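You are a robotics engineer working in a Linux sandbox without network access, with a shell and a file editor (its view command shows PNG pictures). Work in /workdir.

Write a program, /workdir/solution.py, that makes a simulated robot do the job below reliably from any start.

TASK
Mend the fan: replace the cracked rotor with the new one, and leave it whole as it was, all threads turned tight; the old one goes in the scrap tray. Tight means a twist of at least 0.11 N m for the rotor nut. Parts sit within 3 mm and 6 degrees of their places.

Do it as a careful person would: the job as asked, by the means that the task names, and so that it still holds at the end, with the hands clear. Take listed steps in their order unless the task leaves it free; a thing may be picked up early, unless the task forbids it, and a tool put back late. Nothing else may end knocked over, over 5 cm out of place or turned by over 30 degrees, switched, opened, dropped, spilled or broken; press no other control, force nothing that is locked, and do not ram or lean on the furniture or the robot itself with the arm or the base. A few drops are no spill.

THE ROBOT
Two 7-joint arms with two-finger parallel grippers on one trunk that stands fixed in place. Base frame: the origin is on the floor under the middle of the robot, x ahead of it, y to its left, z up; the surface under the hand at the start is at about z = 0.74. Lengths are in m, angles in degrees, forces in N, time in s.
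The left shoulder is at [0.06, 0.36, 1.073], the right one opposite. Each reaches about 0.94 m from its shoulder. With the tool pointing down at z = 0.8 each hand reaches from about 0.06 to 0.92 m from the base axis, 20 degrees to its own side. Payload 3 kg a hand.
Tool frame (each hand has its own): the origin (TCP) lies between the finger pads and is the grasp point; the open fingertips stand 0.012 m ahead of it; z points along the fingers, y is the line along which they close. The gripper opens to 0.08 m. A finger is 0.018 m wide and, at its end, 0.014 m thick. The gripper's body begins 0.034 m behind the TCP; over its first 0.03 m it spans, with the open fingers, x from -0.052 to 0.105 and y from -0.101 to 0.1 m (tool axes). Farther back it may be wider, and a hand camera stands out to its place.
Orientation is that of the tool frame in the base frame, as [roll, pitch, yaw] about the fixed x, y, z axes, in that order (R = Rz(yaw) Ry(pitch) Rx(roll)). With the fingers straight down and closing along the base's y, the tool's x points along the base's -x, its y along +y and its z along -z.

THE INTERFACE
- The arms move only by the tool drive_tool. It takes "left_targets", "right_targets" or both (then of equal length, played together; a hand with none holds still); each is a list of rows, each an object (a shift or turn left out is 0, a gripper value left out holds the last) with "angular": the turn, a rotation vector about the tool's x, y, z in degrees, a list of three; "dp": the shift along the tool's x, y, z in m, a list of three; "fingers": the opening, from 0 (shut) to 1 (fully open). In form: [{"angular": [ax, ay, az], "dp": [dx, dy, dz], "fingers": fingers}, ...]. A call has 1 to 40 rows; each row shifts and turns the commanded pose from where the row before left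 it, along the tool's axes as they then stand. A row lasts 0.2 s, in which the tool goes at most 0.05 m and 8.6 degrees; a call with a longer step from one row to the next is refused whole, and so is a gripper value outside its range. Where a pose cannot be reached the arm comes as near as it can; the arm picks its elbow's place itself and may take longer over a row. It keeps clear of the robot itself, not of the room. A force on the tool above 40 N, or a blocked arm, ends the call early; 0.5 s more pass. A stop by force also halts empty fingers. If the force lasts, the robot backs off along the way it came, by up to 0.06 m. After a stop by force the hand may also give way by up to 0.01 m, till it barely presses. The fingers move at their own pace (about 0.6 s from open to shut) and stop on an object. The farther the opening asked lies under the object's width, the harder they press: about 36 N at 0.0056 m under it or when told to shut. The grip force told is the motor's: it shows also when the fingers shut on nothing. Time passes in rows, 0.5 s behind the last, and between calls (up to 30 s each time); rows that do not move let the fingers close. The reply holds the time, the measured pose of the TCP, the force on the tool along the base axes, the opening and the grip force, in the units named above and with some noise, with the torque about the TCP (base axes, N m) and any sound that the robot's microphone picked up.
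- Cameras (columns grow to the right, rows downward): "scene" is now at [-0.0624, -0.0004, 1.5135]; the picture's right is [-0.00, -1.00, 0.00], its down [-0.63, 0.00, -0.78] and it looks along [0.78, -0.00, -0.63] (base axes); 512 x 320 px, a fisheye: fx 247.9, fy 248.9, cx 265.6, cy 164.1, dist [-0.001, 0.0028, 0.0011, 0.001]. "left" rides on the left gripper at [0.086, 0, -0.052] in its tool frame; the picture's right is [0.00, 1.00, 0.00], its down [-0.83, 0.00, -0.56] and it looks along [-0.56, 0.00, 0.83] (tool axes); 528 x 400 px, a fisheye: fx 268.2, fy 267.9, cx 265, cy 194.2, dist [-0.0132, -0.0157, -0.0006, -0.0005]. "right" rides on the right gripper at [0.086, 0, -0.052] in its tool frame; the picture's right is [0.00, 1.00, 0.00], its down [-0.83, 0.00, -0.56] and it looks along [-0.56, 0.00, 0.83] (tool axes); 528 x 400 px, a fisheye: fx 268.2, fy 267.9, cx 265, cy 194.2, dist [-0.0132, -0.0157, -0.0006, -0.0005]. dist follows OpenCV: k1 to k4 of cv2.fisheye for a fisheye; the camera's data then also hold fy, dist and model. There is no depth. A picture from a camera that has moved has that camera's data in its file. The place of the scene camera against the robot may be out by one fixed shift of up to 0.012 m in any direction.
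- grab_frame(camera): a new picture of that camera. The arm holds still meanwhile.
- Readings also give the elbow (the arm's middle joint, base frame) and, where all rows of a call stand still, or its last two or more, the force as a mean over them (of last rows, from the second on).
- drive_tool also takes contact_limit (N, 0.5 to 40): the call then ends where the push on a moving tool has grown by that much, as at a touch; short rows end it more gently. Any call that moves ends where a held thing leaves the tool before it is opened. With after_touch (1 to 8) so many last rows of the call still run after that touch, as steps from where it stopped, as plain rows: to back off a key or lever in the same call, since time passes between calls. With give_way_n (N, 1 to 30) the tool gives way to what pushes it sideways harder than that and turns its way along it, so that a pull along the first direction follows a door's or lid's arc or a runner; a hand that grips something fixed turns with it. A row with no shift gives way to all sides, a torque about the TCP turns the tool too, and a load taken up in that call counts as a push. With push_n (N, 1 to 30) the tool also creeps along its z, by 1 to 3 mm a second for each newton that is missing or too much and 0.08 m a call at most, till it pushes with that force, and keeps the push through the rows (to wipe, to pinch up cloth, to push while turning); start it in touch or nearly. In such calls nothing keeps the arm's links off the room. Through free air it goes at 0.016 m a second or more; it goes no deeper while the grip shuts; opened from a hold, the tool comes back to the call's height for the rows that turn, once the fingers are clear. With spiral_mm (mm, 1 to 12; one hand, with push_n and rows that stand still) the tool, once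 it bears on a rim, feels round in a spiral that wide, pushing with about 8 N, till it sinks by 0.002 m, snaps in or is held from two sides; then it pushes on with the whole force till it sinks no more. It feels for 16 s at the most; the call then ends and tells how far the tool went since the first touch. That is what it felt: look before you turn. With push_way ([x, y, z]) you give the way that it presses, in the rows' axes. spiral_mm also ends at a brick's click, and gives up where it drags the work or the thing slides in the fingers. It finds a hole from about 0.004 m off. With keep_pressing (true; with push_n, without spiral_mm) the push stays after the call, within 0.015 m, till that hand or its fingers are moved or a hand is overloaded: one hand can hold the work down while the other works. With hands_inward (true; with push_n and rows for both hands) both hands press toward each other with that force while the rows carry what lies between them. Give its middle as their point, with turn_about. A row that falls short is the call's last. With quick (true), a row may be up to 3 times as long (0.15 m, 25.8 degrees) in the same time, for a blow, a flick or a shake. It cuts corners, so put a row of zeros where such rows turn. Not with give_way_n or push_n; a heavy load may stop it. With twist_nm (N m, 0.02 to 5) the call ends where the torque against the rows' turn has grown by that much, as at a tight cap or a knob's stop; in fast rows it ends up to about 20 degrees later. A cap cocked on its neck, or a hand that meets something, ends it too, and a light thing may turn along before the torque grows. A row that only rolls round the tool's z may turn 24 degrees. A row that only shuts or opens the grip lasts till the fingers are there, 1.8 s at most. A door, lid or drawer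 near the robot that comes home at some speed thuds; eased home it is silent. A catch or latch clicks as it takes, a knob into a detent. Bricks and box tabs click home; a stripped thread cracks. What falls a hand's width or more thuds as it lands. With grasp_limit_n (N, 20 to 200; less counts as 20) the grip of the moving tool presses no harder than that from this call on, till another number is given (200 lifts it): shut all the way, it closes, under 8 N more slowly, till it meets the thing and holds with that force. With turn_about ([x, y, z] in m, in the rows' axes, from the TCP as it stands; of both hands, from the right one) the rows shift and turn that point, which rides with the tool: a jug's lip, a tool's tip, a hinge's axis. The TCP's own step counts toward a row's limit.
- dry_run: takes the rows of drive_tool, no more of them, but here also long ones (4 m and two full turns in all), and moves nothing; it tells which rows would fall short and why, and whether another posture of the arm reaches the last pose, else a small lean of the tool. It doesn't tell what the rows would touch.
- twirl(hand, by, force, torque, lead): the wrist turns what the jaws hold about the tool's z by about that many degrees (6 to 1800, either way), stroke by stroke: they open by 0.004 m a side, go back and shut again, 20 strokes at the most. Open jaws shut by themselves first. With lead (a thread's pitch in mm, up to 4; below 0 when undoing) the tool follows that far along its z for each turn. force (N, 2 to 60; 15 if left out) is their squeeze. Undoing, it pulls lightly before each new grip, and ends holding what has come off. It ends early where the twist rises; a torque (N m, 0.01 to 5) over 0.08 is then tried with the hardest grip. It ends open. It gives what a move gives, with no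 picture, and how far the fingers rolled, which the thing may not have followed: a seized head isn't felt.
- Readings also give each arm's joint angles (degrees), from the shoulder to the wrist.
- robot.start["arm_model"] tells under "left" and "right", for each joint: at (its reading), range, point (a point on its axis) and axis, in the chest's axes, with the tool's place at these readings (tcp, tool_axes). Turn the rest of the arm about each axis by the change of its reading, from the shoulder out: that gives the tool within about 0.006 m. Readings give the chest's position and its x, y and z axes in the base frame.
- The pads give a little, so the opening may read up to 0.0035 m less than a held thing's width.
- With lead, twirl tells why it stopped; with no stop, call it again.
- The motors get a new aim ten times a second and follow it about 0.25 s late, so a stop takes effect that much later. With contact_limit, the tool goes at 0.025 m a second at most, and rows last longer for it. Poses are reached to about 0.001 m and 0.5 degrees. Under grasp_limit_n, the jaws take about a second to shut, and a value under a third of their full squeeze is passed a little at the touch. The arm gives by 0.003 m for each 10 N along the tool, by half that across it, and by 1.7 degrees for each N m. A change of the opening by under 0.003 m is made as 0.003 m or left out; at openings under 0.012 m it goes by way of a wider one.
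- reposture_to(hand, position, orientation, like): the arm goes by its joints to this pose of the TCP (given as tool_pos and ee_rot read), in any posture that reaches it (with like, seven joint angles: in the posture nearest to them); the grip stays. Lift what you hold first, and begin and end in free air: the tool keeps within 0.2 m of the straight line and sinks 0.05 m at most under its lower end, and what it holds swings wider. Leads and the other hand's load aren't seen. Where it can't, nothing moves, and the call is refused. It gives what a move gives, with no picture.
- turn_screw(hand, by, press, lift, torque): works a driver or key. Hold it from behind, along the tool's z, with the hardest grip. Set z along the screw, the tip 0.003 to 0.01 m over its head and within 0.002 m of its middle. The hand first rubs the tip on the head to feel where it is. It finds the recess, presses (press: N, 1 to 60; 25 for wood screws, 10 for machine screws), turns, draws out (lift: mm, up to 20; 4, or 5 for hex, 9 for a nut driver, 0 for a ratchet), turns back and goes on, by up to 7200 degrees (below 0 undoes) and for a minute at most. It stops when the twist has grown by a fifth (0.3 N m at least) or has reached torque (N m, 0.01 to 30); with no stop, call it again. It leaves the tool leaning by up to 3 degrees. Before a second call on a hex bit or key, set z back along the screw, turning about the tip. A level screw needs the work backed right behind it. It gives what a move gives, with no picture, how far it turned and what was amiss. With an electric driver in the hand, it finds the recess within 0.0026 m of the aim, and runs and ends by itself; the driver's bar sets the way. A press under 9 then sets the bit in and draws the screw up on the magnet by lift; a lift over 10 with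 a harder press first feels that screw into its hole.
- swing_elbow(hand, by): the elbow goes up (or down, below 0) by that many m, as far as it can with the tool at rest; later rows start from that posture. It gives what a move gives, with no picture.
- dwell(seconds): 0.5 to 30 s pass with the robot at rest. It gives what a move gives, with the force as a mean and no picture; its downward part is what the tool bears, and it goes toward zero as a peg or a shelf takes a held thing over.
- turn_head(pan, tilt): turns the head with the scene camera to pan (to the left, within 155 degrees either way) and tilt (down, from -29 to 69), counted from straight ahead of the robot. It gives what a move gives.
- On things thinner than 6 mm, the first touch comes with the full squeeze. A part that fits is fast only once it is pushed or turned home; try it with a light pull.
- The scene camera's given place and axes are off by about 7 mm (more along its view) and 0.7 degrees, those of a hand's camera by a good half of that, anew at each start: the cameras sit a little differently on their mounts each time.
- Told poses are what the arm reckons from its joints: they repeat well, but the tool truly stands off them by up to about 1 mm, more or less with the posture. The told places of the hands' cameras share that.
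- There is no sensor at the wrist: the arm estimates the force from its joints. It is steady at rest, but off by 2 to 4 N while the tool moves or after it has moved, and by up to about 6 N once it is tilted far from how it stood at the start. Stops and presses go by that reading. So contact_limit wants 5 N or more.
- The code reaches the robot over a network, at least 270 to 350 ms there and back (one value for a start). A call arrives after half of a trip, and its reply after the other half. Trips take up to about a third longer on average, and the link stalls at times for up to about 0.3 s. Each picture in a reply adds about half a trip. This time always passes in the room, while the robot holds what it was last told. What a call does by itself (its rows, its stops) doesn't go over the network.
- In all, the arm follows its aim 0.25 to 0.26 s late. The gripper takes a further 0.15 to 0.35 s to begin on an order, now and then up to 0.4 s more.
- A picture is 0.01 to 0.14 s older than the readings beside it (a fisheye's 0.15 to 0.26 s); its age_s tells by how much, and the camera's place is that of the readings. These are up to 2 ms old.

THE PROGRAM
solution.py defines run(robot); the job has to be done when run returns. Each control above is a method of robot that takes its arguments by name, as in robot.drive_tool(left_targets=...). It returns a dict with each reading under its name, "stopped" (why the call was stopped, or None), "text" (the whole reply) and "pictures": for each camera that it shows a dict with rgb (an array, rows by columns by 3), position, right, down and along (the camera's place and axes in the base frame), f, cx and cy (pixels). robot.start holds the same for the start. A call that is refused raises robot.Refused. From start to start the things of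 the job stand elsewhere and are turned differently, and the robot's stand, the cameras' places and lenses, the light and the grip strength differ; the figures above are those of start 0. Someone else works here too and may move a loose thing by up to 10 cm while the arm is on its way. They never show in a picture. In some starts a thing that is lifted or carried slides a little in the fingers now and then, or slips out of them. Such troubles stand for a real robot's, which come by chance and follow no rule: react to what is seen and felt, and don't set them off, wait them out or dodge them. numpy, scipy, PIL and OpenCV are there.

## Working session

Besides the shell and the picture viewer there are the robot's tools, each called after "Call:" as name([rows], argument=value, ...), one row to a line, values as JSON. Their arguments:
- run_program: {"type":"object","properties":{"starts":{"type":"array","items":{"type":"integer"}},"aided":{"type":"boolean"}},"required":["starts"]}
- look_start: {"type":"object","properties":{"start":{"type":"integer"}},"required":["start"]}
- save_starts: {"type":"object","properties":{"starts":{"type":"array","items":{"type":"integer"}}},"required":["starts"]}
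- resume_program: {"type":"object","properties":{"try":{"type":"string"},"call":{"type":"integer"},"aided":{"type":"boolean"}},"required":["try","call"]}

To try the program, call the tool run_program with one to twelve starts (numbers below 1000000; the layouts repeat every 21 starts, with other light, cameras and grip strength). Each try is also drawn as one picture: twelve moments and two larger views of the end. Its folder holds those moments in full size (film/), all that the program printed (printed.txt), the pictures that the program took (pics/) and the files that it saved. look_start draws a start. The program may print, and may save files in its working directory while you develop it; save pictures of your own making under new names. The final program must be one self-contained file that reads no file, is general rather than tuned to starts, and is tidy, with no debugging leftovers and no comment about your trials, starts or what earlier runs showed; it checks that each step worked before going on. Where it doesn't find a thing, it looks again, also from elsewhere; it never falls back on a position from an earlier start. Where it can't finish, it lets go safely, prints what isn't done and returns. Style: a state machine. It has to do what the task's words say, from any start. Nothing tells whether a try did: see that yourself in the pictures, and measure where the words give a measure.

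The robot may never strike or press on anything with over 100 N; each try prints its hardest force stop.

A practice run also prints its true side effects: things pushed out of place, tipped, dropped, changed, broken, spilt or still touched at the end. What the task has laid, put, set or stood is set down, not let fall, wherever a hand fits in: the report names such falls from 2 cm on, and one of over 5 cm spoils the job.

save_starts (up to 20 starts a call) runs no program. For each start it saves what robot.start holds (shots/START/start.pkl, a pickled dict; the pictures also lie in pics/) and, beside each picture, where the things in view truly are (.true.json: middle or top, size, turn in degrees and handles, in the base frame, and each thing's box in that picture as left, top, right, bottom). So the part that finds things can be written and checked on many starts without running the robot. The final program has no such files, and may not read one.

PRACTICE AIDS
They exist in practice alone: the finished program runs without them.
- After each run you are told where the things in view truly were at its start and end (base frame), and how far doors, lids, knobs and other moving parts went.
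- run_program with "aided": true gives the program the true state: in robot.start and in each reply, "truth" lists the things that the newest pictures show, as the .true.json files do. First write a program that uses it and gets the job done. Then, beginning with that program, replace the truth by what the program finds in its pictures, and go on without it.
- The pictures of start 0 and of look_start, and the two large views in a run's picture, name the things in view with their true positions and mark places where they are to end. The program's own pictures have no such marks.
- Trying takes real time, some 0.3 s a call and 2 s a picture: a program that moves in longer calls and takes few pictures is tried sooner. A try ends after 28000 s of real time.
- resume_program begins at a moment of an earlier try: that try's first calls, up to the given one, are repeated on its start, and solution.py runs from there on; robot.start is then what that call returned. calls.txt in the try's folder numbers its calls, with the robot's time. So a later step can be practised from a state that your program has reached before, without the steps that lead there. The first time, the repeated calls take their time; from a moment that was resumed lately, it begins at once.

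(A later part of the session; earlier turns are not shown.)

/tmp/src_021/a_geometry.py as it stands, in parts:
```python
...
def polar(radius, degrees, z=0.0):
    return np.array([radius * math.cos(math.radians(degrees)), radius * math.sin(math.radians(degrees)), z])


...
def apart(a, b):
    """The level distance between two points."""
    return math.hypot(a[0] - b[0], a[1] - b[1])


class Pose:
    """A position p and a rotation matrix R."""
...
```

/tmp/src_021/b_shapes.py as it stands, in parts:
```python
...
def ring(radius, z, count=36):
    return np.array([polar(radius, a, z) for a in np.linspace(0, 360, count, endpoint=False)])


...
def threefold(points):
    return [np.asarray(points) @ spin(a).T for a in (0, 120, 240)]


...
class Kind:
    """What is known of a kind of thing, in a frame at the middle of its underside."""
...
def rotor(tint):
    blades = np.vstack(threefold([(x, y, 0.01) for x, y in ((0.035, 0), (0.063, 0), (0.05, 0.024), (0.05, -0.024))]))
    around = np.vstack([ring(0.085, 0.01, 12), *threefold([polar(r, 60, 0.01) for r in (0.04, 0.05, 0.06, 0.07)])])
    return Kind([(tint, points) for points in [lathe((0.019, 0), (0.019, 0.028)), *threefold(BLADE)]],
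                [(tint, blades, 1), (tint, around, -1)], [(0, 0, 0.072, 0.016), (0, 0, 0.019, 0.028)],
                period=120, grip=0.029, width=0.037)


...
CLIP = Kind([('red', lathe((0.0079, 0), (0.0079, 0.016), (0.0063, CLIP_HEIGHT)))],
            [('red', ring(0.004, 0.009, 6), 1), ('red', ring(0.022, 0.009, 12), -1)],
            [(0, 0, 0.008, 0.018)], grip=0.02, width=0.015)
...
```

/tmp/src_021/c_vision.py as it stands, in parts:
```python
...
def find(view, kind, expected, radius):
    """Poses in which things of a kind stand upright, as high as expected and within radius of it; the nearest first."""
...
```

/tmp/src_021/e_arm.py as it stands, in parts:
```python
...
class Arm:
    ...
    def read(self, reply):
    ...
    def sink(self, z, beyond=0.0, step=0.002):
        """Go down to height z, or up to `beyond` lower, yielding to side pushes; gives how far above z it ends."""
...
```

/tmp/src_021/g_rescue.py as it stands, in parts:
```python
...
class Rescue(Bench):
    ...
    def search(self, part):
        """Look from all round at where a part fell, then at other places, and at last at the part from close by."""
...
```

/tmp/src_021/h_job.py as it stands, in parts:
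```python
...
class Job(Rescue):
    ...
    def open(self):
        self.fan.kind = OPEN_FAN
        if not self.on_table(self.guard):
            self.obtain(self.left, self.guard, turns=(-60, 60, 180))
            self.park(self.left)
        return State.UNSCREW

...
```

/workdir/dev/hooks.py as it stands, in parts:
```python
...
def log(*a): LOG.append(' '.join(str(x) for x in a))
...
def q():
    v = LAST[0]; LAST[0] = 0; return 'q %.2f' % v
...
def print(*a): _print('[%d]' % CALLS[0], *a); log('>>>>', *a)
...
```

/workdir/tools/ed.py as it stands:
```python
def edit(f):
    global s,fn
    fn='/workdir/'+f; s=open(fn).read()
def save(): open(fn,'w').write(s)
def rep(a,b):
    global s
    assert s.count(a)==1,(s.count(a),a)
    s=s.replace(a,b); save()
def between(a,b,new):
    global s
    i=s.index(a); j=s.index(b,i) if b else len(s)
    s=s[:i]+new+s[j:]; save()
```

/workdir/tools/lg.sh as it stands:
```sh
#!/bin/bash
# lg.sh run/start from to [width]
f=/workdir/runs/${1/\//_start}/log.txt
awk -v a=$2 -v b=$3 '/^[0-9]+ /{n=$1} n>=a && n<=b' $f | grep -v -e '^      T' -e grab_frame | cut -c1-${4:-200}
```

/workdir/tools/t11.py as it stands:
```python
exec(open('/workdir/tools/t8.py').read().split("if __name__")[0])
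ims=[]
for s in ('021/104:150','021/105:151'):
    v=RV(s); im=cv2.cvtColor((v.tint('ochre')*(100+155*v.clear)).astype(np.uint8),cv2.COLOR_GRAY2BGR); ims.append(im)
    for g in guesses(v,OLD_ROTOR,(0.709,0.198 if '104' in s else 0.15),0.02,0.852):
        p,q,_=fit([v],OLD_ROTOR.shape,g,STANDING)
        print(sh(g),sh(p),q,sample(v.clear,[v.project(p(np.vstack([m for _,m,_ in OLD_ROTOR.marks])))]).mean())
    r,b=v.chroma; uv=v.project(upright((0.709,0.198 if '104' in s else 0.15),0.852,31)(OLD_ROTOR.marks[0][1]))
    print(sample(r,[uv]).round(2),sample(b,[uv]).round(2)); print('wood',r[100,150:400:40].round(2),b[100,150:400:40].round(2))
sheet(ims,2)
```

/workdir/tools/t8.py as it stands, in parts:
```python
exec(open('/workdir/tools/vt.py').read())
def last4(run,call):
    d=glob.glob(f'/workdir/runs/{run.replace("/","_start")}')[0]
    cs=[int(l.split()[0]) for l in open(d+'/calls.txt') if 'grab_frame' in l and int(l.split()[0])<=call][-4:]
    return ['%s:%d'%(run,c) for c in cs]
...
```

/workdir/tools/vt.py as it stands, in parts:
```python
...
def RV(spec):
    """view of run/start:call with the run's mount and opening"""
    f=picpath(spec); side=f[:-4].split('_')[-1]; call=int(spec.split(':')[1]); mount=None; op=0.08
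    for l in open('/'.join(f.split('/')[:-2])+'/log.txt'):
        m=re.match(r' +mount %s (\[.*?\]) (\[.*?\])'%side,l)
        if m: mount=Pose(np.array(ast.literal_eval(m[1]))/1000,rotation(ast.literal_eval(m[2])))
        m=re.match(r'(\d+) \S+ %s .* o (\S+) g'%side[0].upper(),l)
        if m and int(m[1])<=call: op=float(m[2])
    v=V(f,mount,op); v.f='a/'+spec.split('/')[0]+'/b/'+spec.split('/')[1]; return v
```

View /workdir/view/a.png

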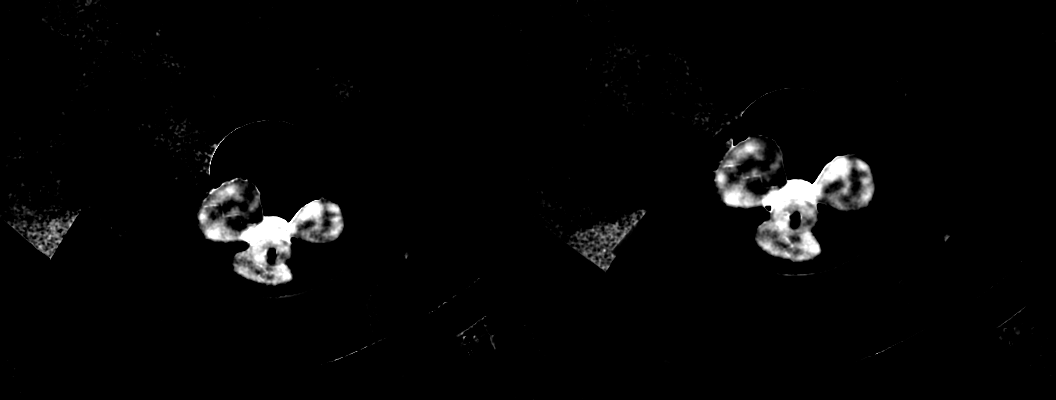

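```bash
cd /workdir && cat > tools/t12.py <<'E'
exec(open('/workdir/tools/vt.py').read())
name,kind=sys.argv[1],eval(sys.argv[2]); ok=n=0
for d in sorted(sum((glob.glob('/workdir/runs/%s_start*'%r) for r in sys.argv[3:]),[])):
    seen=set()
    for l in open(d+'/log.txt'):
        m=re.match(r'(\d+) (\S+) (\S+) ?(\S*)',l)
        if m:
            if m[2]=='grab_frame': call=int(m[1])
            else: last=m[4]
        m=re.match(r' +spot %s True \[(.*?)\]'%name,l)
        if m and 'look_at' in last and call not in seen:
            seen.add(call); p=np.array(m[1].split(),float); s=d.split('/')[-1].replace('_start','/')+':%d'%call
            try: v=RV(s)
            except IndexError: continue
            ps=find(v,kind,Pose(p+(0.04,0.03,0)),0.2); n+=1
            good=[apart(q.p,p)<0.004 for q in ps]
            if any(good) and (all(good) or kind is CLIP and len(ps)<=4): ok+=1
            else: print('  ',s,p,[q.p.round(3).tolist() for q in ps])
print(name,ok,n)
E
python3 tools/t12.py 'cracked rotor' OLD_ROTOR 020 021 | tail -12
python3 - <<'E'
exec(open('tools/ed.py').read())
edit('src/b_shapes.py')
between('    blades = np.vstack(','    return Kind([(tint, points)','''    blades = np.vstack(threefold([polar(r, a, 0.01) for r in (0.032, 0.048, 0.063) for a in (-26, -13, 0, 13, 26)]))
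    gaps = threefold([polar(r, a, 0.01) for r in (0.045, 0.065) for a in (48, 60, 72)])
    around = np.vstack([ring(0.08, 0.01, 18), *gaps])
''')
E
python3 tools/t11.py | grep yaw | cut -c1-120; python3 tools/t12.py 'cracked rotor' OLD_ROTOR 020 021 | tail -12;  python3 tools/t12.py 'new rotor' NEW_ROTOR 021 | tail -12
```

```text
   020/22:350 [ 0.8547 -0.2983  0.744 ] []
   020/34:339 [ 0.6328 -0.0757  0.74  ] [[0.641, -0.07, 0.74]]
   021/109:323 [ 0.6047 -0.0957  0.74  ] [[0.601, -0.091, 0.74], [0.601, -0.092, 0.74]]
cracked rotor 79 82
[0.709 0.198 0.852] yaw 36.00 tilt 0.00 [0.7085 0.1993 0.852 ] yaw 30.68 tilt 0.00 0.808641975308642 1.0
[0.727 0.186 0.852] yaw 54.00 tilt 0.00 [0.7258 0.1853 0.852 ] yaw 55.41 tilt 0.00 0.08333333333333333 1.0
[0.709 0.219 0.852] yaw 60.00 tilt 0.00 [0.7115 0.2216 0.852 ] yaw 56.10 tilt 0.00 0.13513513513513514 1.0
[0.73  0.207 0.852] yaw 54.00 tilt 0.00 [0.729  0.2069 0.852 ] yaw 55.16 tilt 0.00 0.04794520547945205 1.0
[0.694 0.183 0.852] yaw 24.00 tilt 0.00 [0.694  0.1837 0.852 ] yaw 25.65 tilt 0.00 0.07386363636363637 1.0
[0.712 0.15  0.852] yaw 36.00 tilt 0.00 [0.7102 0.1499 0.852 ] yaw 30.13 tilt 0.00 0.7849462365591398 1.0
[0.727 0.135 0.852] yaw 54.00 tilt 0.00 [0.7294 0.1357 0.852 ] yaw 56.33 tilt 0.00 0.1340782122905028 1.0
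[0.712 0.171 0.852] yaw 60.00 tilt 0.00 [0.7136 0.1709 0.852 ] yaw 54.72 tilt 0.00 0.1569767441860465 1.0
[0.697 0.135 0.852] yaw 24.00 tilt 0.00 [0.6999 0.1392 0.852 ] yaw 22.39 tilt 0.00 0.09278350515463918 1.0
[0.73  0.159 0.852] yaw 54.00 tilt 0.00 [0.7291 0.1596 0.852 ] yaw 53.75 tilt 0.00 0.1111111111111111 1.0
   020/34:339 [ 0.6328 -0.0757  0.74  ] [[0.641, -0.07, 0.74]]
   021/109:323 [ 0.6047 -0.0957  0.74  ] [[0.601, -0.091, 0.74]]
cracked rotor 80 82
   021/105:13 [ 0.7456 -0.0342  0.74  ] [[0.753, -0.036, 0.74], [0.753, -0.036, 0.74]]
   021/105:16 [ 0.745  -0.0365  0.74  ] [[0.752, -0.038, 0.74], [0.752, -0.038, 0.74], [0.752, -0.038, 0.74]]
   021/105:18 [ 0.7449 -0.0366  0.74  ] [[0.752, -0.038, 0.74], [0.752, -0.038, 0.74], [0.752, -0.038, 0.74]]
   021/106:17 [ 0.7622 -0.1135  0.74  ] [[0.768, -0.114, 0.74], [0.768, -0.114, 0.74], [0.768, -0.114, 0.74]]
   021/106:20 [ 0.7641 -0.1146  0.74  ] [[0.769, -0.113, 0.74], [0.769, -0.113, 0.74]]
   021/106:22 [ 0.7642 -0.1145  0.74  ] [[0.769, -0.113, 0.74], [0.769, -0.113, 0.74]]
   021/107:13 [ 0.7563 -0.1019  0.74  ] [[0.76, -0.097, 0.74], [0.76, -0.097, 0.74]]
   021/107:16 [ 0.7595 -0.101   0.74  ] [[0.761, -0.098, 0.74], [0.761, -0.098, 0.74], [0.76, -0.095, 0.74]]
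   021/109:13 [0.9021 0.1204 0.74  ] []
   021/110:13 [0.7018 0.004  0.74  ] [[0.699, 0.013, 0.74], [0.699, 0.013, 0.74], [0.699, 0.013, 0.74]]
   021/110:124 [0.7044 0.0084 0.74  ] [[0.699, 0.012, 0.74], [0.699, 0.012, 0.74], [0.699, 0.012, 0.74]]
new rotor 51 67
```

```bash
cd /workdir && tools/lg.sh 021/111 84 135 170 | grep -v -e look_at -e close_views; echo; tools/lg.sh 021/111 318 352 170 | grep -v -e look_at -e close_views
```

```text
84 225.9 L pick.travel.move [0.7583,0.097,0.9647] [179.7,-0.2,120.2] [0.8,-0.2,1.4] Mz 0.13 o 0.0629 g 0.1 
      spot guard True [0.7588 0.0977 0.877 ] yaw 0.4 tilt 0.0 q 0.88
86 228.1 L pick.settle.feel [0.7586,0.0971,0.9449] [179.6,-0.2,120.3] [0.5,0.0,2.2] Mz 0.08 o 0.0629 g 0.0 
87 230.1 L pick.sink.feel [0.7584,0.0977,0.9246] [179.7,-0.2,120.3] [-0.2,0.5,1.0] Mz 0.16 o 0.0629 g 0.0 
88 232.0 L pick.grasp.jaws [0.7588,0.0978,0.9249] [179.7,-0.2,120.3] [-0.4,0.6,0.4] Mz 0.12 o 0.0409 g 35.4 
89 234.7 L obtain.pick.move [0.7591,0.0969,0.9701] [179.7,-0.2,120.3] [-0.2,0.3,-1.3] Mz -0.02 o 0.0409 g 35.5 
90 238.6 L set_down.travel.move [0.7209,0.5503,0.9099] [179.7,0.1,-165.1] [-0.4,0.6,0.1] Mz 0.05 o 0.0 g 26.1 heard: thud | stopped in row 15 (left hand): the held thing 
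91 240.2 R travel.move.halted [0.5002,-0.4196,1.038] [-180.0,0.4,-179.8] [0.4,0.8,-2.1] Mz 0.04 o 0.0 g 26.9 
>>>> While trying to lift the guard off: the guard slipped out of the fingers.

318 1127.0 L pick.grasp.jaws [0.7196,0.3482,0.7618] [179.7,-12.0,-180.0] [0.7,0.5,0.2] Mz 0.05 o 0.0151 g 34.5 
319 1128.6 L obtain.pick.move [0.7202,0.3487,0.7815] [179.7,-12.0,-180.0] [-0.3,0.7,-1.7] Mz 0.0 o 0.0151 g 35.3 
320 1136.6 L thread_on.travel.move [0.8086,0.0109,0.9456] [179.7,-11.9,-41.6] [0.6,0.1,-0.5] Mz -0.02 o 0.0151 g 35.3 
      hold clip [-5.1  0.1 21.2] d [0.1 0.1 0. ] [ 0.  -0.1  0.1] [0.808  0.0112 0.9238] yaw 138.5 tilt 0.2 q 0.55
322 1139.2 L thread_on.settle.feel [0.8092,0.0115,0.919] [179.7,-11.9,-41.5] [-0.4,0.6,1.0] Mz 0.02 o 0.0151 g 35.0 
323 1141.4 L thread_on.sink.feel [0.8095,0.0118,0.9115] [179.7,-11.9,-41.5] [-0.6,0.6,0.8] Mz 0.08 o 0.0151 g 34.8 TOUCH
324 1142.4 L thread_on.sink.move [0.8095,0.0116,0.9117] [179.7,-11.9,-41.5] [-0.6,0.4,0.8] Mz 0.08 o 0.0151 g 35.6 
325 1143.7 L thread_on.sink.feel [0.8096,0.0118,0.9114] [179.7,-11.9,-41.5] [-0.1,1.3,-1.0] Mz 0.0 o 0.0151 g 35.0 TOUCH
326 1159.7 L clip.thread_on.seek [0.8186,0.0051,0.9026] [179.8,-12.0,-41.8] [-1.3,4.3,5.2] Mz 0.02 o 0.0151 g 35.1 the left tool went since the first touch: [0.0075, -0.0
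327 1161.4 L clip.release.jaws [0.8188,0.005,0.9021] [179.9,-11.8,-41.8] [0.2,0.9,-1.3] Mz -0.06 o 0.0261 g 0.2 
328 1162.7 L clip.release.move [0.8175,0.0038,0.9288] [179.6,-12.2,-41.7] [0.7,0.3,-0.7] Mz -0.05 o 0.0261 g 0.1 
329 1164.8 L press_home.travel.move [0.81,0.0073,0.9173] [179.6,-12.2,-41.7] [1.2,-0.4,1.0] Mz 0.07 o 0.0 g 27.2 
330 1166.8 L press_home.bear_down.feel [0.8115,0.0067,0.9127] [179.6,-12.2,-41.7] [1.7,0.4,2.2] Mz 0.09 o 0.0 g 27.0 TOUCH
331 1168.2 L press_home.bear_down.move [0.8116,0.0067,0.9124] [179.7,-12.3,-41.7] [0.1,0.9,6.6] Mz 0.09 o 0.0 g 27.0 
332 1169.7 L press_home.bear_down.move [0.8112,0.0074,0.9118] [179.8,-12.5,-41.7] [-0.5,1.8,11.5] Mz 0.05 o 0.0 g 26.9 
333 1171.1 L press_home.bear_down.move [0.8108,0.0069,0.911] [179.8,-12.6,-41.7] [-3.0,1.3,15.8] Mz 0.19 o 0.0 g 27.3 
334 1172.5 L press_home.bear_down.move [0.8105,0.0074,0.9109] [-179.9,-12.8,-41.8] [-0.9,0.4,21.3] Mz 0.18 o 0.0 g 27.2 
335 1174.0 L press_home.bear_down.move [0.8108,0.0064,0.9105] [-179.9,-13.1,-41.8] [-1.0,-0.9,26.2] Mz 0.18 o 0.0 g 27.1 
336 1175.5 L press_home.bear_down.move [0.8106,0.0053,0.9102] [-179.7,-13.3,-41.9] [0.7,-1.3,29.4] Mz 0.11 o 0.0 g 27.7 
337 1176.7 L press_home.bear_down.move [0.8105,0.005,0.9101] [-179.6,-13.5,-41.9] [1.2,-2.4,33.4] Mz 0.09 o 0.0 g 26.9 
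338 1179.5 L clip.press_home.move [0.81,0.0076,0.9232] [179.7,-12.1,-41.7] [1.1,0.9,-1.6] Mz -0.09 o 0.0 g 26.8 
      spot fan True [0.7502 0.0796 0.74  ] yaw 10.3 tilt 0.0 q 0.74
341 1195.4 L reach_round.travel.move [0.8128,0.0026,0.9424] [179.8,-14.0,-33.7] [-0.5,1.0,-0.6] Mz -0.06 o 0.0258 g 0.1 
342 1198.2 L pull_off.reach_round.feel [0.8138,0.0043,0.9106] [179.8,-14.0,-33.6] [0.7,1.2,-1.3] Mz 0.04 o 0.0258 g 0.1 TOUCH
>>>> While trying to press the clips home: the fingers did not get round a clip.
==== STATE CLIP
      spot fan True [0.7495 0.0794 0.74  ] yaw 12.5 tilt 0.0 q 0.78
345 1213.7 L press_home.travel.move [0.8198,0.0045,0.9219] [-179.7,-15.0,-29.5] [0.7,0.9,1.6] Mz 0.04 o 0.0 g 26.7 
346 1216.2 L press_home.bear_down.feel [0.8202,0.0043,0.9139] [-179.7,-15.0,-29.5] [0.6,1.5,1.6] Mz 0.03 o 0.0 g 27.6 TOUCH
347 1217.6 L press_home.bear_down.move [0.8202,0.0043,0.9137] [-179.7,-15.1,-29.5] [0.1,1.7,6.5] Mz 0.03 o 0.0 g 27.4 
348 1219.0 L press_home.bear_down.move [0.8199,0.0044,0.9136] [-179.7,-15.3,-29.5] [0.6,1.3,10.9] Mz 0.01 o 0.0 g 27.0 
349 1220.4 L press_home.bear_down.move [0.8202,0.0047,0.9126] [-179.6,-15.5,-29.5] [0.9,2.3,15.7] Mz 0.03 o 0.0 g 27.5 heard: snap
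350 1222.5 L clip.press_home.move [0.8194,0.0043,0.9241] [-179.7,-15.0,-29.5] [0.2,0.9,-2.0] Mz -0.04 o 0.0 g 27.0 
      spot fan True [0.7495 0.0796 0.74  ] yaw 12.6 tilt 0.0 q 0.76
```

```bash
cd /workdir && cat > tools/ins.py <<'E'
# insertions that needed more than one go
import sys,re,glob,numpy as np
from scipy.spatial.transform import Rotation
SEAT={'clip':0.881,'nut':0.88,'guard':0.877,'new rotor':0.852}; n={}
for run in sys.argv[1:]:
  for d in sorted(glob.glob(f'/workdir/runs/{run}_start*'),key=lambda x:int(x.split('start')[1])):
    out=[]; name=None
    for l in open(d+'/log.txt'):
        m=re.search(r'fan True \[(\S+) +(\S+).*yaw (\S+)',l)
        if m: fan=np.array([float(m[1]),float(m[2])]); yaw=float(m[3])
        m=re.match(r' +hold (.*?) \[(.*?)\]',l)
        if m: name=m[1]; h=np.array(m[2].split(),float)/1000
        m=re.match(r'(\d+) \S+ L (\S+) (\[\S+\]) (\S+) (\[\S+\])',l)
        if not m: continue
        if re.search('thread_on.sink.feel|seek|peck.sink.feel|lower.sink.feel',m[2]):
            e=eval(m[4]); P=np.array(eval(m[3]))+Rotation.from_euler('xyz',e,degrees=True).apply(h)
            c=min([fan+(name=='clip')*0.0988*np.array([np.cos(a),np.sin(a)]) for a in np.radians(yaw+np.array([180,60,-60]))],key=lambda c:np.linalg.norm(c-P[:2]))
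            out.append((m[2].split('.')[-1][0],*((P[:2]-c)*1000),(P[2]-SEAT[name])*1000)); call=m[1]
        elif out and 'thread_on' not in m[2] and 'peck' not in m[2]:
            n[name]=n.get(name,0)+1
            if out[0][3]>(9 if name=='nut' else 3.5): print(d.split('/')[-1].replace('_start','/')+':'+call,name,'lean %d yaw %d'%(e[1],e[2]),*['%s(%.1f %.1f|%.1f)'%o for o in out])
            out=[]
print(n)
E
python3 tools/ins.py 020 021 | grep -v "/108:[2-4].. nut"
```

```text
020/4:272 clip lean 0 yaw 132 f(0.4 0.1|9.1) f(0.7 0.4|8.7) s(1.0 0.6|0.9)
020/5:162 new rotor lean 0 yaw 125 f(0.1 0.4|25.1) f(0.2 1.0|0.5)
020/5:285 clip lean 0 yaw 172 f(0.2 0.3|10.0) f(0.4 0.3|9.9) s(-0.0 0.3|1.4)
020/6:257 clip lean 8 yaw 133 f(0.6 0.2|9.3) f(1.0 1.0|8.1) f(1.0 1.2|0.5)
020/6:281 clip lean 0 yaw -142 f(-0.5 0.4|8.8) f(-1.0 1.1|0.6)
020/7:333 clip lean 0 yaw 166 f(-0.1 -0.8|9.1) f(-0.2 -0.9|8.7) s(-6.3 3.9|1.0)
020/22:187 nut lean -1 yaw 164 f(-0.3 -0.1|9.4) f(-1.2 -0.2|8.9)
020/22:312 clip lean 0 yaw -137 f(0.0 -0.1|8.1) f(0.3 0.2|0.6)
020/22:337 clip lean 0 yaw 171 f(-0.0 -0.2|8.9) f(0.0 -0.2|9.0) s(-0.4 -0.4|0.9)
020/23:308 clip lean 0 yaw 169 f(-0.3 0.1|9.0) f(-0.4 -0.0|9.0) s(-0.6 0.7|0.7)
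020/29:193 nut lean -1 yaw 165 f(-1.0 -0.0|9.3) f(-1.1 0.1|9.4)
020/29:293 clip lean 0 yaw -145 f(0.3 0.7|9.5) f(0.2 1.4|8.7) f(-0.2 2.5|8.9) s(0.1 1.4|0.7)
020/29:318 clip lean 0 yaw 161 f(0.6 0.5|9.9) f(0.8 0.5|9.8) s(-0.1 0.8|1.5)
020/32:198 nut lean -1 yaw 164 f(-0.1 -0.3|10.8) f(-0.6 -0.5|9.7) f(-0.7 -0.5|9.7)
020/32:532 clip lean 2 yaw 132 f(-1.5 -0.2|9.8) f(-3.2 -0.3|11.0) s(-5.1 0.9|4.5)
020/32:558 clip lean 0 yaw -143 f(0.5 -0.5|9.9) f(0.6 -0.8|9.8) s(0.5 -0.7|1.4)
020/32:584 clip lean 0 yaw 164 f(0.4 -0.5|9.2) f(0.4 -0.5|9.1) s(0.2 -0.7|0.8)
020/34:302 clip lean 0 yaw -146 f(-0.3 -0.2|8.3) f(-0.3 -0.3|0.5)
020/34:327 clip lean 0 yaw 171 f(-0.4 0.1|9.3) f(-0.4 -0.0|9.3) s(0.1 -0.5|1.2)
020/36:281 clip lean 0 yaw 137 f(0.2 -0.1|10.1) f(1.2 0.7|8.7) f(1.7 1.5|0.4)
020/36:308 clip lean 0 yaw -138 f(-0.2 0.3|8.9) f(-0.1 0.3|9.0) s(-0.4 0.7|0.8)
020/39:243 clip lean 0 yaw 136 f(-0.0 0.1|9.4) f(-0.0 0.0|9.4) s(-0.4 0.1|1.3)
020/39:269 clip lean 0 yaw -138 f(0.3 0.3|9.2) f(0.3 0.2|9.1) s(0.4 -0.5|1.1)
020/39:295 clip lean 0 yaw 169 f(0.7 -0.1|10.1) f(0.7 -0.1|10.2) s(-0.4 -0.1|1.0)
020/41:291 clip lean 0 yaw 125 f(0.6 0.4|10.0) f(1.5 0.4|10.6) s(-0.3 1.1|1.2)
020/41:316 clip lean 0 yaw -150 f(0.2 -0.4|9.1) f(0.2 -0.5|9.1) s(-0.5 0.7|0.3)
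020/41:342 clip lean 0 yaw 167 f(0.4 -0.2|10.6) f(0.7 -0.2|10.6) s(-0.8 0.5|1.5)
021/100:266 clip lean 0 yaw 71 f(0.6 0.5|10.3) f(1.0 1.2|1.8)
021/100:292 clip lean 0 yaw 173 f(0.1 0.0|9.0) f(0.1 0.0|9.0) s(0.0 0.6|1.0)
021/101:264 clip lean 0 yaw 60 f(0.5 0.5|9.9) f(1.0 0.8|9.8) s(0.7 0.9|1.5)
021/102:240 guard lean 0 yaw 116 f(0.9 0.0|12.4) f(1.5 -0.1|12.9) s(1.3 0.1|-2.3)
021/102:261 clip lean 0 yaw 132 f(-0.5 -0.0|9.2) f(-0.5 -0.1|9.2) s(-1.2 -0.9|0.7)
021/102:286 clip lean 0 yaw -143 f(0.3 -0.1|8.5) f(0.6 -0.1|8.7) s(-0.4 -0.0|0.4)
021/102:310 clip lean 0 yaw 165 f(-0.6 -1.1|9.0) f(-1.1 -1.7|1.5)
021/103:247 clip lean 0 yaw 131 f(0.2 -0.0|9.2) f(0.2 0.1|9.1) s(0.7 0.9|1.1)
021/103:294 clip lean 0 yaw 165 f(0.3 0.0|9.7) f(0.4 0.0|9.8) s(-0.9 0.2|1.3)
021/104:264 nut lean 0 yaw 166 f(0.8 -0.1|12.0) f(2.4 0.0|12.1) s(-1.7 1.2|9.1)
021/104:322 clip lean 0 yaw 137 f(-0.1 -0.7|9.5) f(0.2 -1.0|9.7) s(-1.0 -0.2|0.5)
021/104:347 clip lean 0 yaw -138 f(0.4 -0.3|9.3) f(0.4 -0.8|9.7) s(-0.5 -0.1|0.7)
021/104:373 clip lean 0 yaw 169 f(0.2 0.1|9.3) f(0.4 0.1|9.4) s(-0.3 0.8|0.8)
021/105:286 clip lean 0 yaw 137 f(0.0 0.3|9.3) f(0.2 0.6|9.4) s(0.2 0.9|1.3)
021/105:340 clip lean 0 yaw 171 f(-0.0 0.3|10.2) f(-0.0 0.3|10.0) s(-0.6 0.4|2.2)
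021/106:279 clip lean 0 yaw -139 f(0.0 -0.1|9.6) f(0.0 -0.2|9.7) s(-0.1 1.2|0.4)
021/106:304 clip lean 0 yaw 169 f(0.2 -0.4|9.2) f(0.2 -0.5|9.3) s(-0.1 -0.9|0.9)
021/107:180 new rotor lean 0 yaw 165 f(0.5 -0.3|36.6) f(0.6 -0.4|36.2) s(-0.3 -0.6|-0.5)
021/107:256 clip lean 0 yaw 138 f(0.5 0.2|9.1) f(1.6 1.0|9.0) s(1.2 1.2|0.7)
021/107:282 clip lean 0 yaw 61 f(0.7 0.1|9.8) f(1.5 -0.1|9.9) s(1.5 0.5|2.1)
021/107:307 clip lean 0 yaw 172 f(-0.1 -0.4|8.7) f(0.0 -0.5|8.8) s(-0.1 -0.4|0.8)
021/109:261 clip lean 0 yaw 130 f(-0.3 -0.6|11.0) f(-0.2 -0.8|11.0) s(-0.3 2.6|1.5)
021/109:286 clip lean 0 yaw -143 f(-0.4 0.5|8.6) f(-0.9 1.1|0.1)
021/109:311 clip lean 0 yaw 173 f(0.5 -0.3|10.1) f(0.5 -0.3|10.2) s(-0.1 0.3|1.5)
021/110:262 clip lean 0 yaw -141 f(-0.4 0.1|8.8) f(-0.5 -0.1|8.9) s(-0.4 0.5|0.6)
021/110:287 clip lean 0 yaw 167 f(-0.0 -0.2|9.6) f(-0.0 -0.2|9.6) s(-0.3 -0.6|1.3)
021/111:326 clip lean -12 yaw -41 f(0.5 0.6|8.7) f(0.6 0.6|8.6) s(9.7 -6.1|-0.2)
021/111:366 clip lean 0 yaw 72 f(0.6 0.9|8.9) f(0.9 1.5|1.3)
021/111:391 clip lean 0 yaw -176 f(0.1 0.2|8.5) f(0.4 0.1|8.9) s(0.1 0.2|1.0)
{'new rotor': 24, 'nut': 31, 'guard': 23, 'clip': 70}
```

```bash
cd /workdir; grep -h -B1 "clip.thread_on.seek" runs/021*/log.txt | grep -v '^--' | python3 -c "
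import sys,re
L=sys.stdin.read().split('\n')
for a,b in zip(L[::2],L[1::2]):
    print('%.1fs'%(float(b.split()[1])-float(a.split()[1])),a.split()[6],b.split()[6],re.sub(r'.* g \S+ ','',b).replace('the left tool went since the first touch','')[:150])
" | head -24
```

```text
3.3s [-0.1,0.0,1.6] [0.1,-0.6,2.3] : [-0.0003, 0.0006, -0.0083] | stopped in row 10 (left hand): it sank and bears again, or is held from two sides; the commanded pose is now the measur
3.2s [0.8,0.2,1.6] [0.1,0.5,1.3] : [-0.0003, 0.0003, -0.0084] | stopped in row 10 (left hand): it sank and bears again, or is held from two sides; the commanded pose is now the measur
3.6s [0.7,-0.3,-2.1] [1.0,-0.3,0.4] : [-0.001, -0.0004, -0.0086] | stopped in row 10 (left hand): it sank and bears again, or is held from two sides; the commanded pose is now the measur
5.3s [-0.2,-0.5,-1.6] [0.9,0.1,0.1] : [-0.0015, 0.0001, -0.0083] | stopped in row 10 (left hand): it sank and bears again, or is held from two sides; the commanded pose is now the measur
3.4s [-2.5,0.7,-0.7] [-1.3,1.2,1.3] : [0.0003, 0.0009, -0.0081] | stopped in row 10 (left hand): it sank and bears again, or is held from two sides; the commanded pose is now the measure
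4.0s [-1.9,2.4,-1.2] [-2.0,2.4,0.5] : [-0.0014, 0.0002, -0.0088] | stopped in row 10 (left hand): it sank and bears again, or is held from two sides; the commanded pose is now the measur
5.5s [0.6,0.3,1.2] [-0.8,-0.3,3.0] : [-0.0009, 0.0005, -0.0088] | stopped in row 10 (left hand): it sank and bears again, or is held from two sides; the commanded pose is now the measur
5.0s [-1.0,0.6,0.4] [-1.2,0.6,2.3] : [-0.0012, 0.0007, -0.0089] | stopped in row 10 (left hand): it sank and bears again, or is held from two sides; the commanded pose is now the measur
3.8s [-0.3,0.8,-1.2] [-0.6,1.4,1.4] : [-0.0011, 0.0007, -0.0087] | stopped in row 10 (left hand): it sank and bears again, or is held from two sides; the commanded pose is now the measur
3.1s [0.5,-1.7,-0.1] [-1.3,-1.0,2.1] : [-0.0002, 0.0002, -0.0085] | stopped in row 10 (left hand): it sank and bears again, or is held from two sides; the commanded pose is now the measur
3.1s [-0.3,-0.5,1.9] [-0.7,-1.8,2.0] : [-0.0009, 0.0, -0.0079] | stopped in row 10 (left hand): it sank and bears again, or is held from two sides; the commanded pose is now the measured 
5.0s [-0.7,-0.9,1.8] [-1.2,-0.6,1.8] : [-0.0004, 0.0013, -0.0096] | stopped in row 10 (left hand): it sank and bears again, or is held from two sides; the commanded pose is now the measur
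3.2s [0.0,-0.6,2.1] [-0.8,-0.1,3.5] : [-0.0005, -0.0002, -0.0083] | stopped in row 10 (left hand): it sank and bears again, or is held from two sides; the commanded pose is now the measu
3.1s [-1.3,-0.1,1.4] [-0.2,-0.6,1.9] : [-0.0006, 0.0003, -0.0084] | stopped in row 10 (left hand): it sank and bears again, or is held from two sides; the commanded pose is now the measur
3.3s [-0.3,0.2,1.1] [-3.2,0.4,0.9] : [-0.0001, 0.0008, -0.0077] | stopped in row 10 (left hand): it sank and bears again, or is held from two sides; the commanded pose is now the measur
3.1s [0.7,-0.2,-0.6] [-1.0,-1.1,1.4] : [-0.0004, 0.0, -0.008] | stopped in row 10 (left hand): it sank and bears again, or is held from two sides; the commanded pose is now the measured o
5.3s [0.4,-1.2,0.0] [0.2,-0.9,1.4] : [0.0004, 0.0037, -0.0097] | stopped in row 10 (left hand): it sank and bears again, or is held from two sides; the commanded pose is now the measure
3.2s [0.0,-0.9,0.8] [0.4,-1.9,2.4] : [-0.0009, 0.0004, -0.0087] | stopped in row 10 (left hand): it sank and bears again, or is held from two sides; the commanded pose is now the measur
3.1s [-0.4,-0.1,2.5] [-1.2,0.3,3.1] : [-0.0001, 0.0002, -0.0082] | stopped in row 10 (left hand): it sank and bears again, or is held from two sides; the commanded pose is now the measur
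3.1s [-0.9,0.1,1.8] [-1.2,-0.6,2.5] : [-0.0004, -0.0003, -0.0083] | stopped in row 10 (left hand): it sank and bears again, or is held from two sides; the commanded pose is now the measu
16.0s [-0.1,1.3,-1.0] [-1.3,4.3,5.2] : [0.0075, -0.0065, -0.0005]
3.2s [-0.1,0.8,0.4] [-0.2,0.8,1.6] : [0.0001, 0.0004, -0.008] | stopped in row 10 (left hand): it sank and bears again, or is held from two sides; the commanded pose is now the measured
```

```bash
cd /workdir && grep -n -e "search" -e "spot guard" -e "hold guard" -e ">>>>" runs/021_start111/log.txt | cut -c1-170; sed -n '/^90 /,/^94 /p' runs/021_start111/log.txt | cut -c1-330; grep -n -E "^(89|90|91|92) " runs/021_start111/calls.txt | cut -c1-200;  tools/lg.sh 021/111 92 150 150 | grep -v -e close_views | head -30
```

```text
102:      spot guard True [0.7584 0.0977 0.877 ] yaw 0.4 tilt 0.0 q 0.91
105:      spot guard True [0.7588 0.0977 0.877 ] yaw 0.4 tilt 0.0 q 0.88
112:>>>> While trying to lift the guard off: the guard slipped out of the fingers.
204:      search guard [0.7148 0.5502 0.7397] yaw -45.1 tilt 0.1 [-0.001  0.002  1.   ] q 0.95
357:      spot guard True [0.7146 0.5498 0.74  ] yaw -45.2 tilt 0.0 q 0.93
360:      spot guard True [0.7149 0.55   0.74  ] yaw -45.3 tilt 0.0 q 0.77
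367:      hold guard [ 0.7 -0.3 52. ] d [ 0.4 -0.3  3.4] [-0.  -0.5  2.6] [0.7591 0.0964 0.9214] yaw -2.6 tilt 0.6 q 0.79
374:      spot guard True [0.7589 0.097  0.877 ] yaw 0.1 tilt 0.0 q 0.83
414:>>>> While trying to press the clips home: the fingers did not get round a clip.
504:>>>> The fan is mended and the cracked rotor is in the tray.
90 238.6 L set_down.travel.move [0.7209,0.5503,0.9099] [179.7,0.1,-165.1] [-0.4,0.6,0.1] Mz 0.05 o 0.0 g 26.1 heard: thud | stopped in row 15 (left hand): the held thing left the tool; the commanded pose is now the measured one
91 240.2 R travel.move.halted [0.5002,-0.4196,1.038] [-180.0,0.4,-179.8] [0.4,0.8,-2.1] Mz 0.04 o 0.0 g 26.9 
>>>> While trying to lift the guard off: the guard slipped out of the fingers.
92 244.4 L look_at.travel.move [0.7452,0.0766,1.0199] [179.7,-0.1,-125.5] [0.1,1.4,0.4] Mz 0.13 o 0.0798 g 0.1 
93 grab_frame left 
94 248.8 L look_at.travel.move [0.7385,0.1098,1.0691] [179.9,0.1,149.4] [0.8,0.8,-1.4] Mz 0.02 o 0.0798 g 0.0 
89:89 234.7 s drive_tool
90:90 238.6 s drive_tool
91:91 240.2 s dwell
92:92 244.4 s drive_tool
92 244.4 L look_at.travel.move [0.7452,0.0766,1.0199] [179.7,-0.1,-125.5] [0.1,1.4,0.4] Mz 0.13 o 0.0798 g 0.1 
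94 248.8 L look_at.travel.move [0.7385,0.1098,1.0691] [179.9,0.1,149.4] [0.8,0.8,-1.4] Mz 0.02 o 0.0798 g 0.0 
96 253.2 L look_at.travel.move [0.7706,0.1194,1.0092] [-180.0,0.1,64.4] [-0.6,0.3,-0.1] Mz 0.11 o 0.0798 g 0.1 
98 257.5 L look_at.travel.move [0.7775,0.0909,1.0379] [180.0,-0.2,-20.8] [-0.5,0.0,-0.3] Mz 0.04 o 0.0798 g 0.1 
100 270.6 L look_at.travel.move [0.6035,0.0617,1.0189] [-179.9,0.1,-131.7] [0.8,-0.1,0.1] Mz -0.01 o 0.0798 g 0.0 
102 274.8 L look_at.travel.move [0.6004,0.0955,1.0691] [179.9,0.2,143.2] [-0.2,-0.1,-0.2] Mz 0.06 o 0.0798 g 0.0 
104 279.1 L look_at.travel.move [0.6332,0.1019,1.0084] [-179.8,0.0,58.2] [-0.3,-0.2,1.6] Mz 0.07 o 0.0798 g 0.0 
106 283.5 L look_at.travel.move [0.6426,0.0691,1.0378] [179.9,0.1,-26.9] [-0.3,1.0,0.1] Mz -0.02 o 0.0798 g 0.0 
108 296.6 L look_at.travel.move [0.6013,-0.0169,1.0185] [-179.8,0.1,-137.7] [0.6,1.4,0.4] Mz 0.06 o 0.0798 g 0.1 
110 300.9 L look_at.travel.move [0.6014,0.0172,1.0683] [180.0,0.1,137.2] [0.1,0.8,-1.0] Mz 0.04 o 0.0798 g 0.1 
112 305.3 L look_at.travel.move [0.6354,0.0198,1.0077] [-179.9,0.1,52.2] [-0.2,0.9,1.8] Mz 0.03 o 0.0798 g 0.1 
114 309.6 L look_at.travel.move [0.6407,-0.0138,1.0377] [-179.8,-0.1,-32.8] [0.8,1.0,-1.2] Mz -0.03 o 0.0798 g 0.1 
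116 323.7 L look_at.travel.move [0.6127,0.2777,1.0159] [-179.9,0.1,-111.4] [1.1,-0.5,0.3] Mz 0.09 o 0.0798 g 0.0 
118 328.2 L look_at.travel.move [0.5977,0.3077,1.0652] [180.0,0.2,163.5] [-0.2,-0.6,0.0] Mz -0.13 o 0.0798 g 0.1 
120 332.5 L look_at.travel.move [0.6264,0.3252,1.0047] [-180.0,0.0,78.6] [-0.5,0.0,1.1] Mz -0.01 o 0.0798 g 0.0 
122 336.8 L look_at.travel.move [0.6469,0.298,1.0349] [-179.9,-0.1,-6.5] [0.1,0.5,0.1] Mz 0.09 o 0.0798 g 0.1 
124 349.4 L look_at.travel.move [0.6685,-0.0976,1.0139] [179.8,0.0,-140.8] [-0.4,0.5,0.3] Mz 0.02 o 0.0798 g 0.0 
126 353.7 L look_at.travel.move [0.6749,-0.071,1.0635] [179.8,0.1,134.4] [0.4,0.0,0.9] Mz -0.05 o 0.0798 g 0.0 
128 358.1 L look_at.travel.move [0.6947,-0.0641,1.0031] [-179.9,0.1,49.3] [-0.7,1.4,0.9] Mz 0.13 o 0.0798 g 0.1 
130 362.3 L look_at.travel.move [0.676,-0.0765,1.0327] [179.9,0.0,-35.8] [0.2,-0.2,-0.5] Mz -0.1 o 0.0798 g 0.1 
132 376.5 L look_at.travel.move [0.7755,0.3253,1.0139] [-179.9,0.0,-106.4] [0.2,0.2,0.3] Mz 0.02 o 0.0798 g 0.1 
133 377.5 L look_at.travel.move [0.7755,0.3253,1.014] [-179.9,0.0,-106.4] [0.2,0.2,0.3] Mz 0.02 o 0.0798 g 0.1 
135 381.8 L look_at.travel.move [0.7579,0.3544,1.0639] [-179.9,0.2,168.8] [0.1,-1.3,-1.3] Mz 0.06 o 0.0798 g 0.0 
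137 386.1 L look_at.travel.move [0.7849,0.3744,1.0032] [-179.9,0.1,83.6] [-0.4,0.6,1.0] Mz 0.19 o 0.0798 g 0.2 
139 390.6 L look_at.travel.move [0.8072,0.3487,1.0331] [-179.9,0.1,-1.3] [-0.6,1.2,-0.4] Mz -0.02 o 0.0798 g 0.1 
141 402.6 L look_at.travel.move [0.583,-0.1992,1.0142] [179.9,0.1,-150.7] [-0.4,0.8,0.3] Mz -0.06 o 0.0798 g 0.2 
143 407.0 L look_at.travel.move [0.595,-0.1706,1.064] [179.9,0.1,124.3] [-0.4,0.4,-0.3] Mz 0.07 o 0.0798 g 0.0 
145 411.4 L look_at.travel.move [0.6185,-0.1672,1.0033] [-180.0,-0.2,39.4] [0.0,0.6,0.6] Mz -0.01 o 0.0798 g 0.0 
147 415.9 L look_at.travel.move [0.5955,-0.1781,1.0329] [180.0,-0.2,-45.7] [0.4,0.5,0.5] Mz -0.02 o 0.0798 g 0.1 
149 429.7 L look_at.travel.move [0.4415,0.2799,1.0145] [-179.8,0.0,-114.6] [0.3,-1.2,0.2] Mz 0.01 o 0.0798 g 0.1 
```

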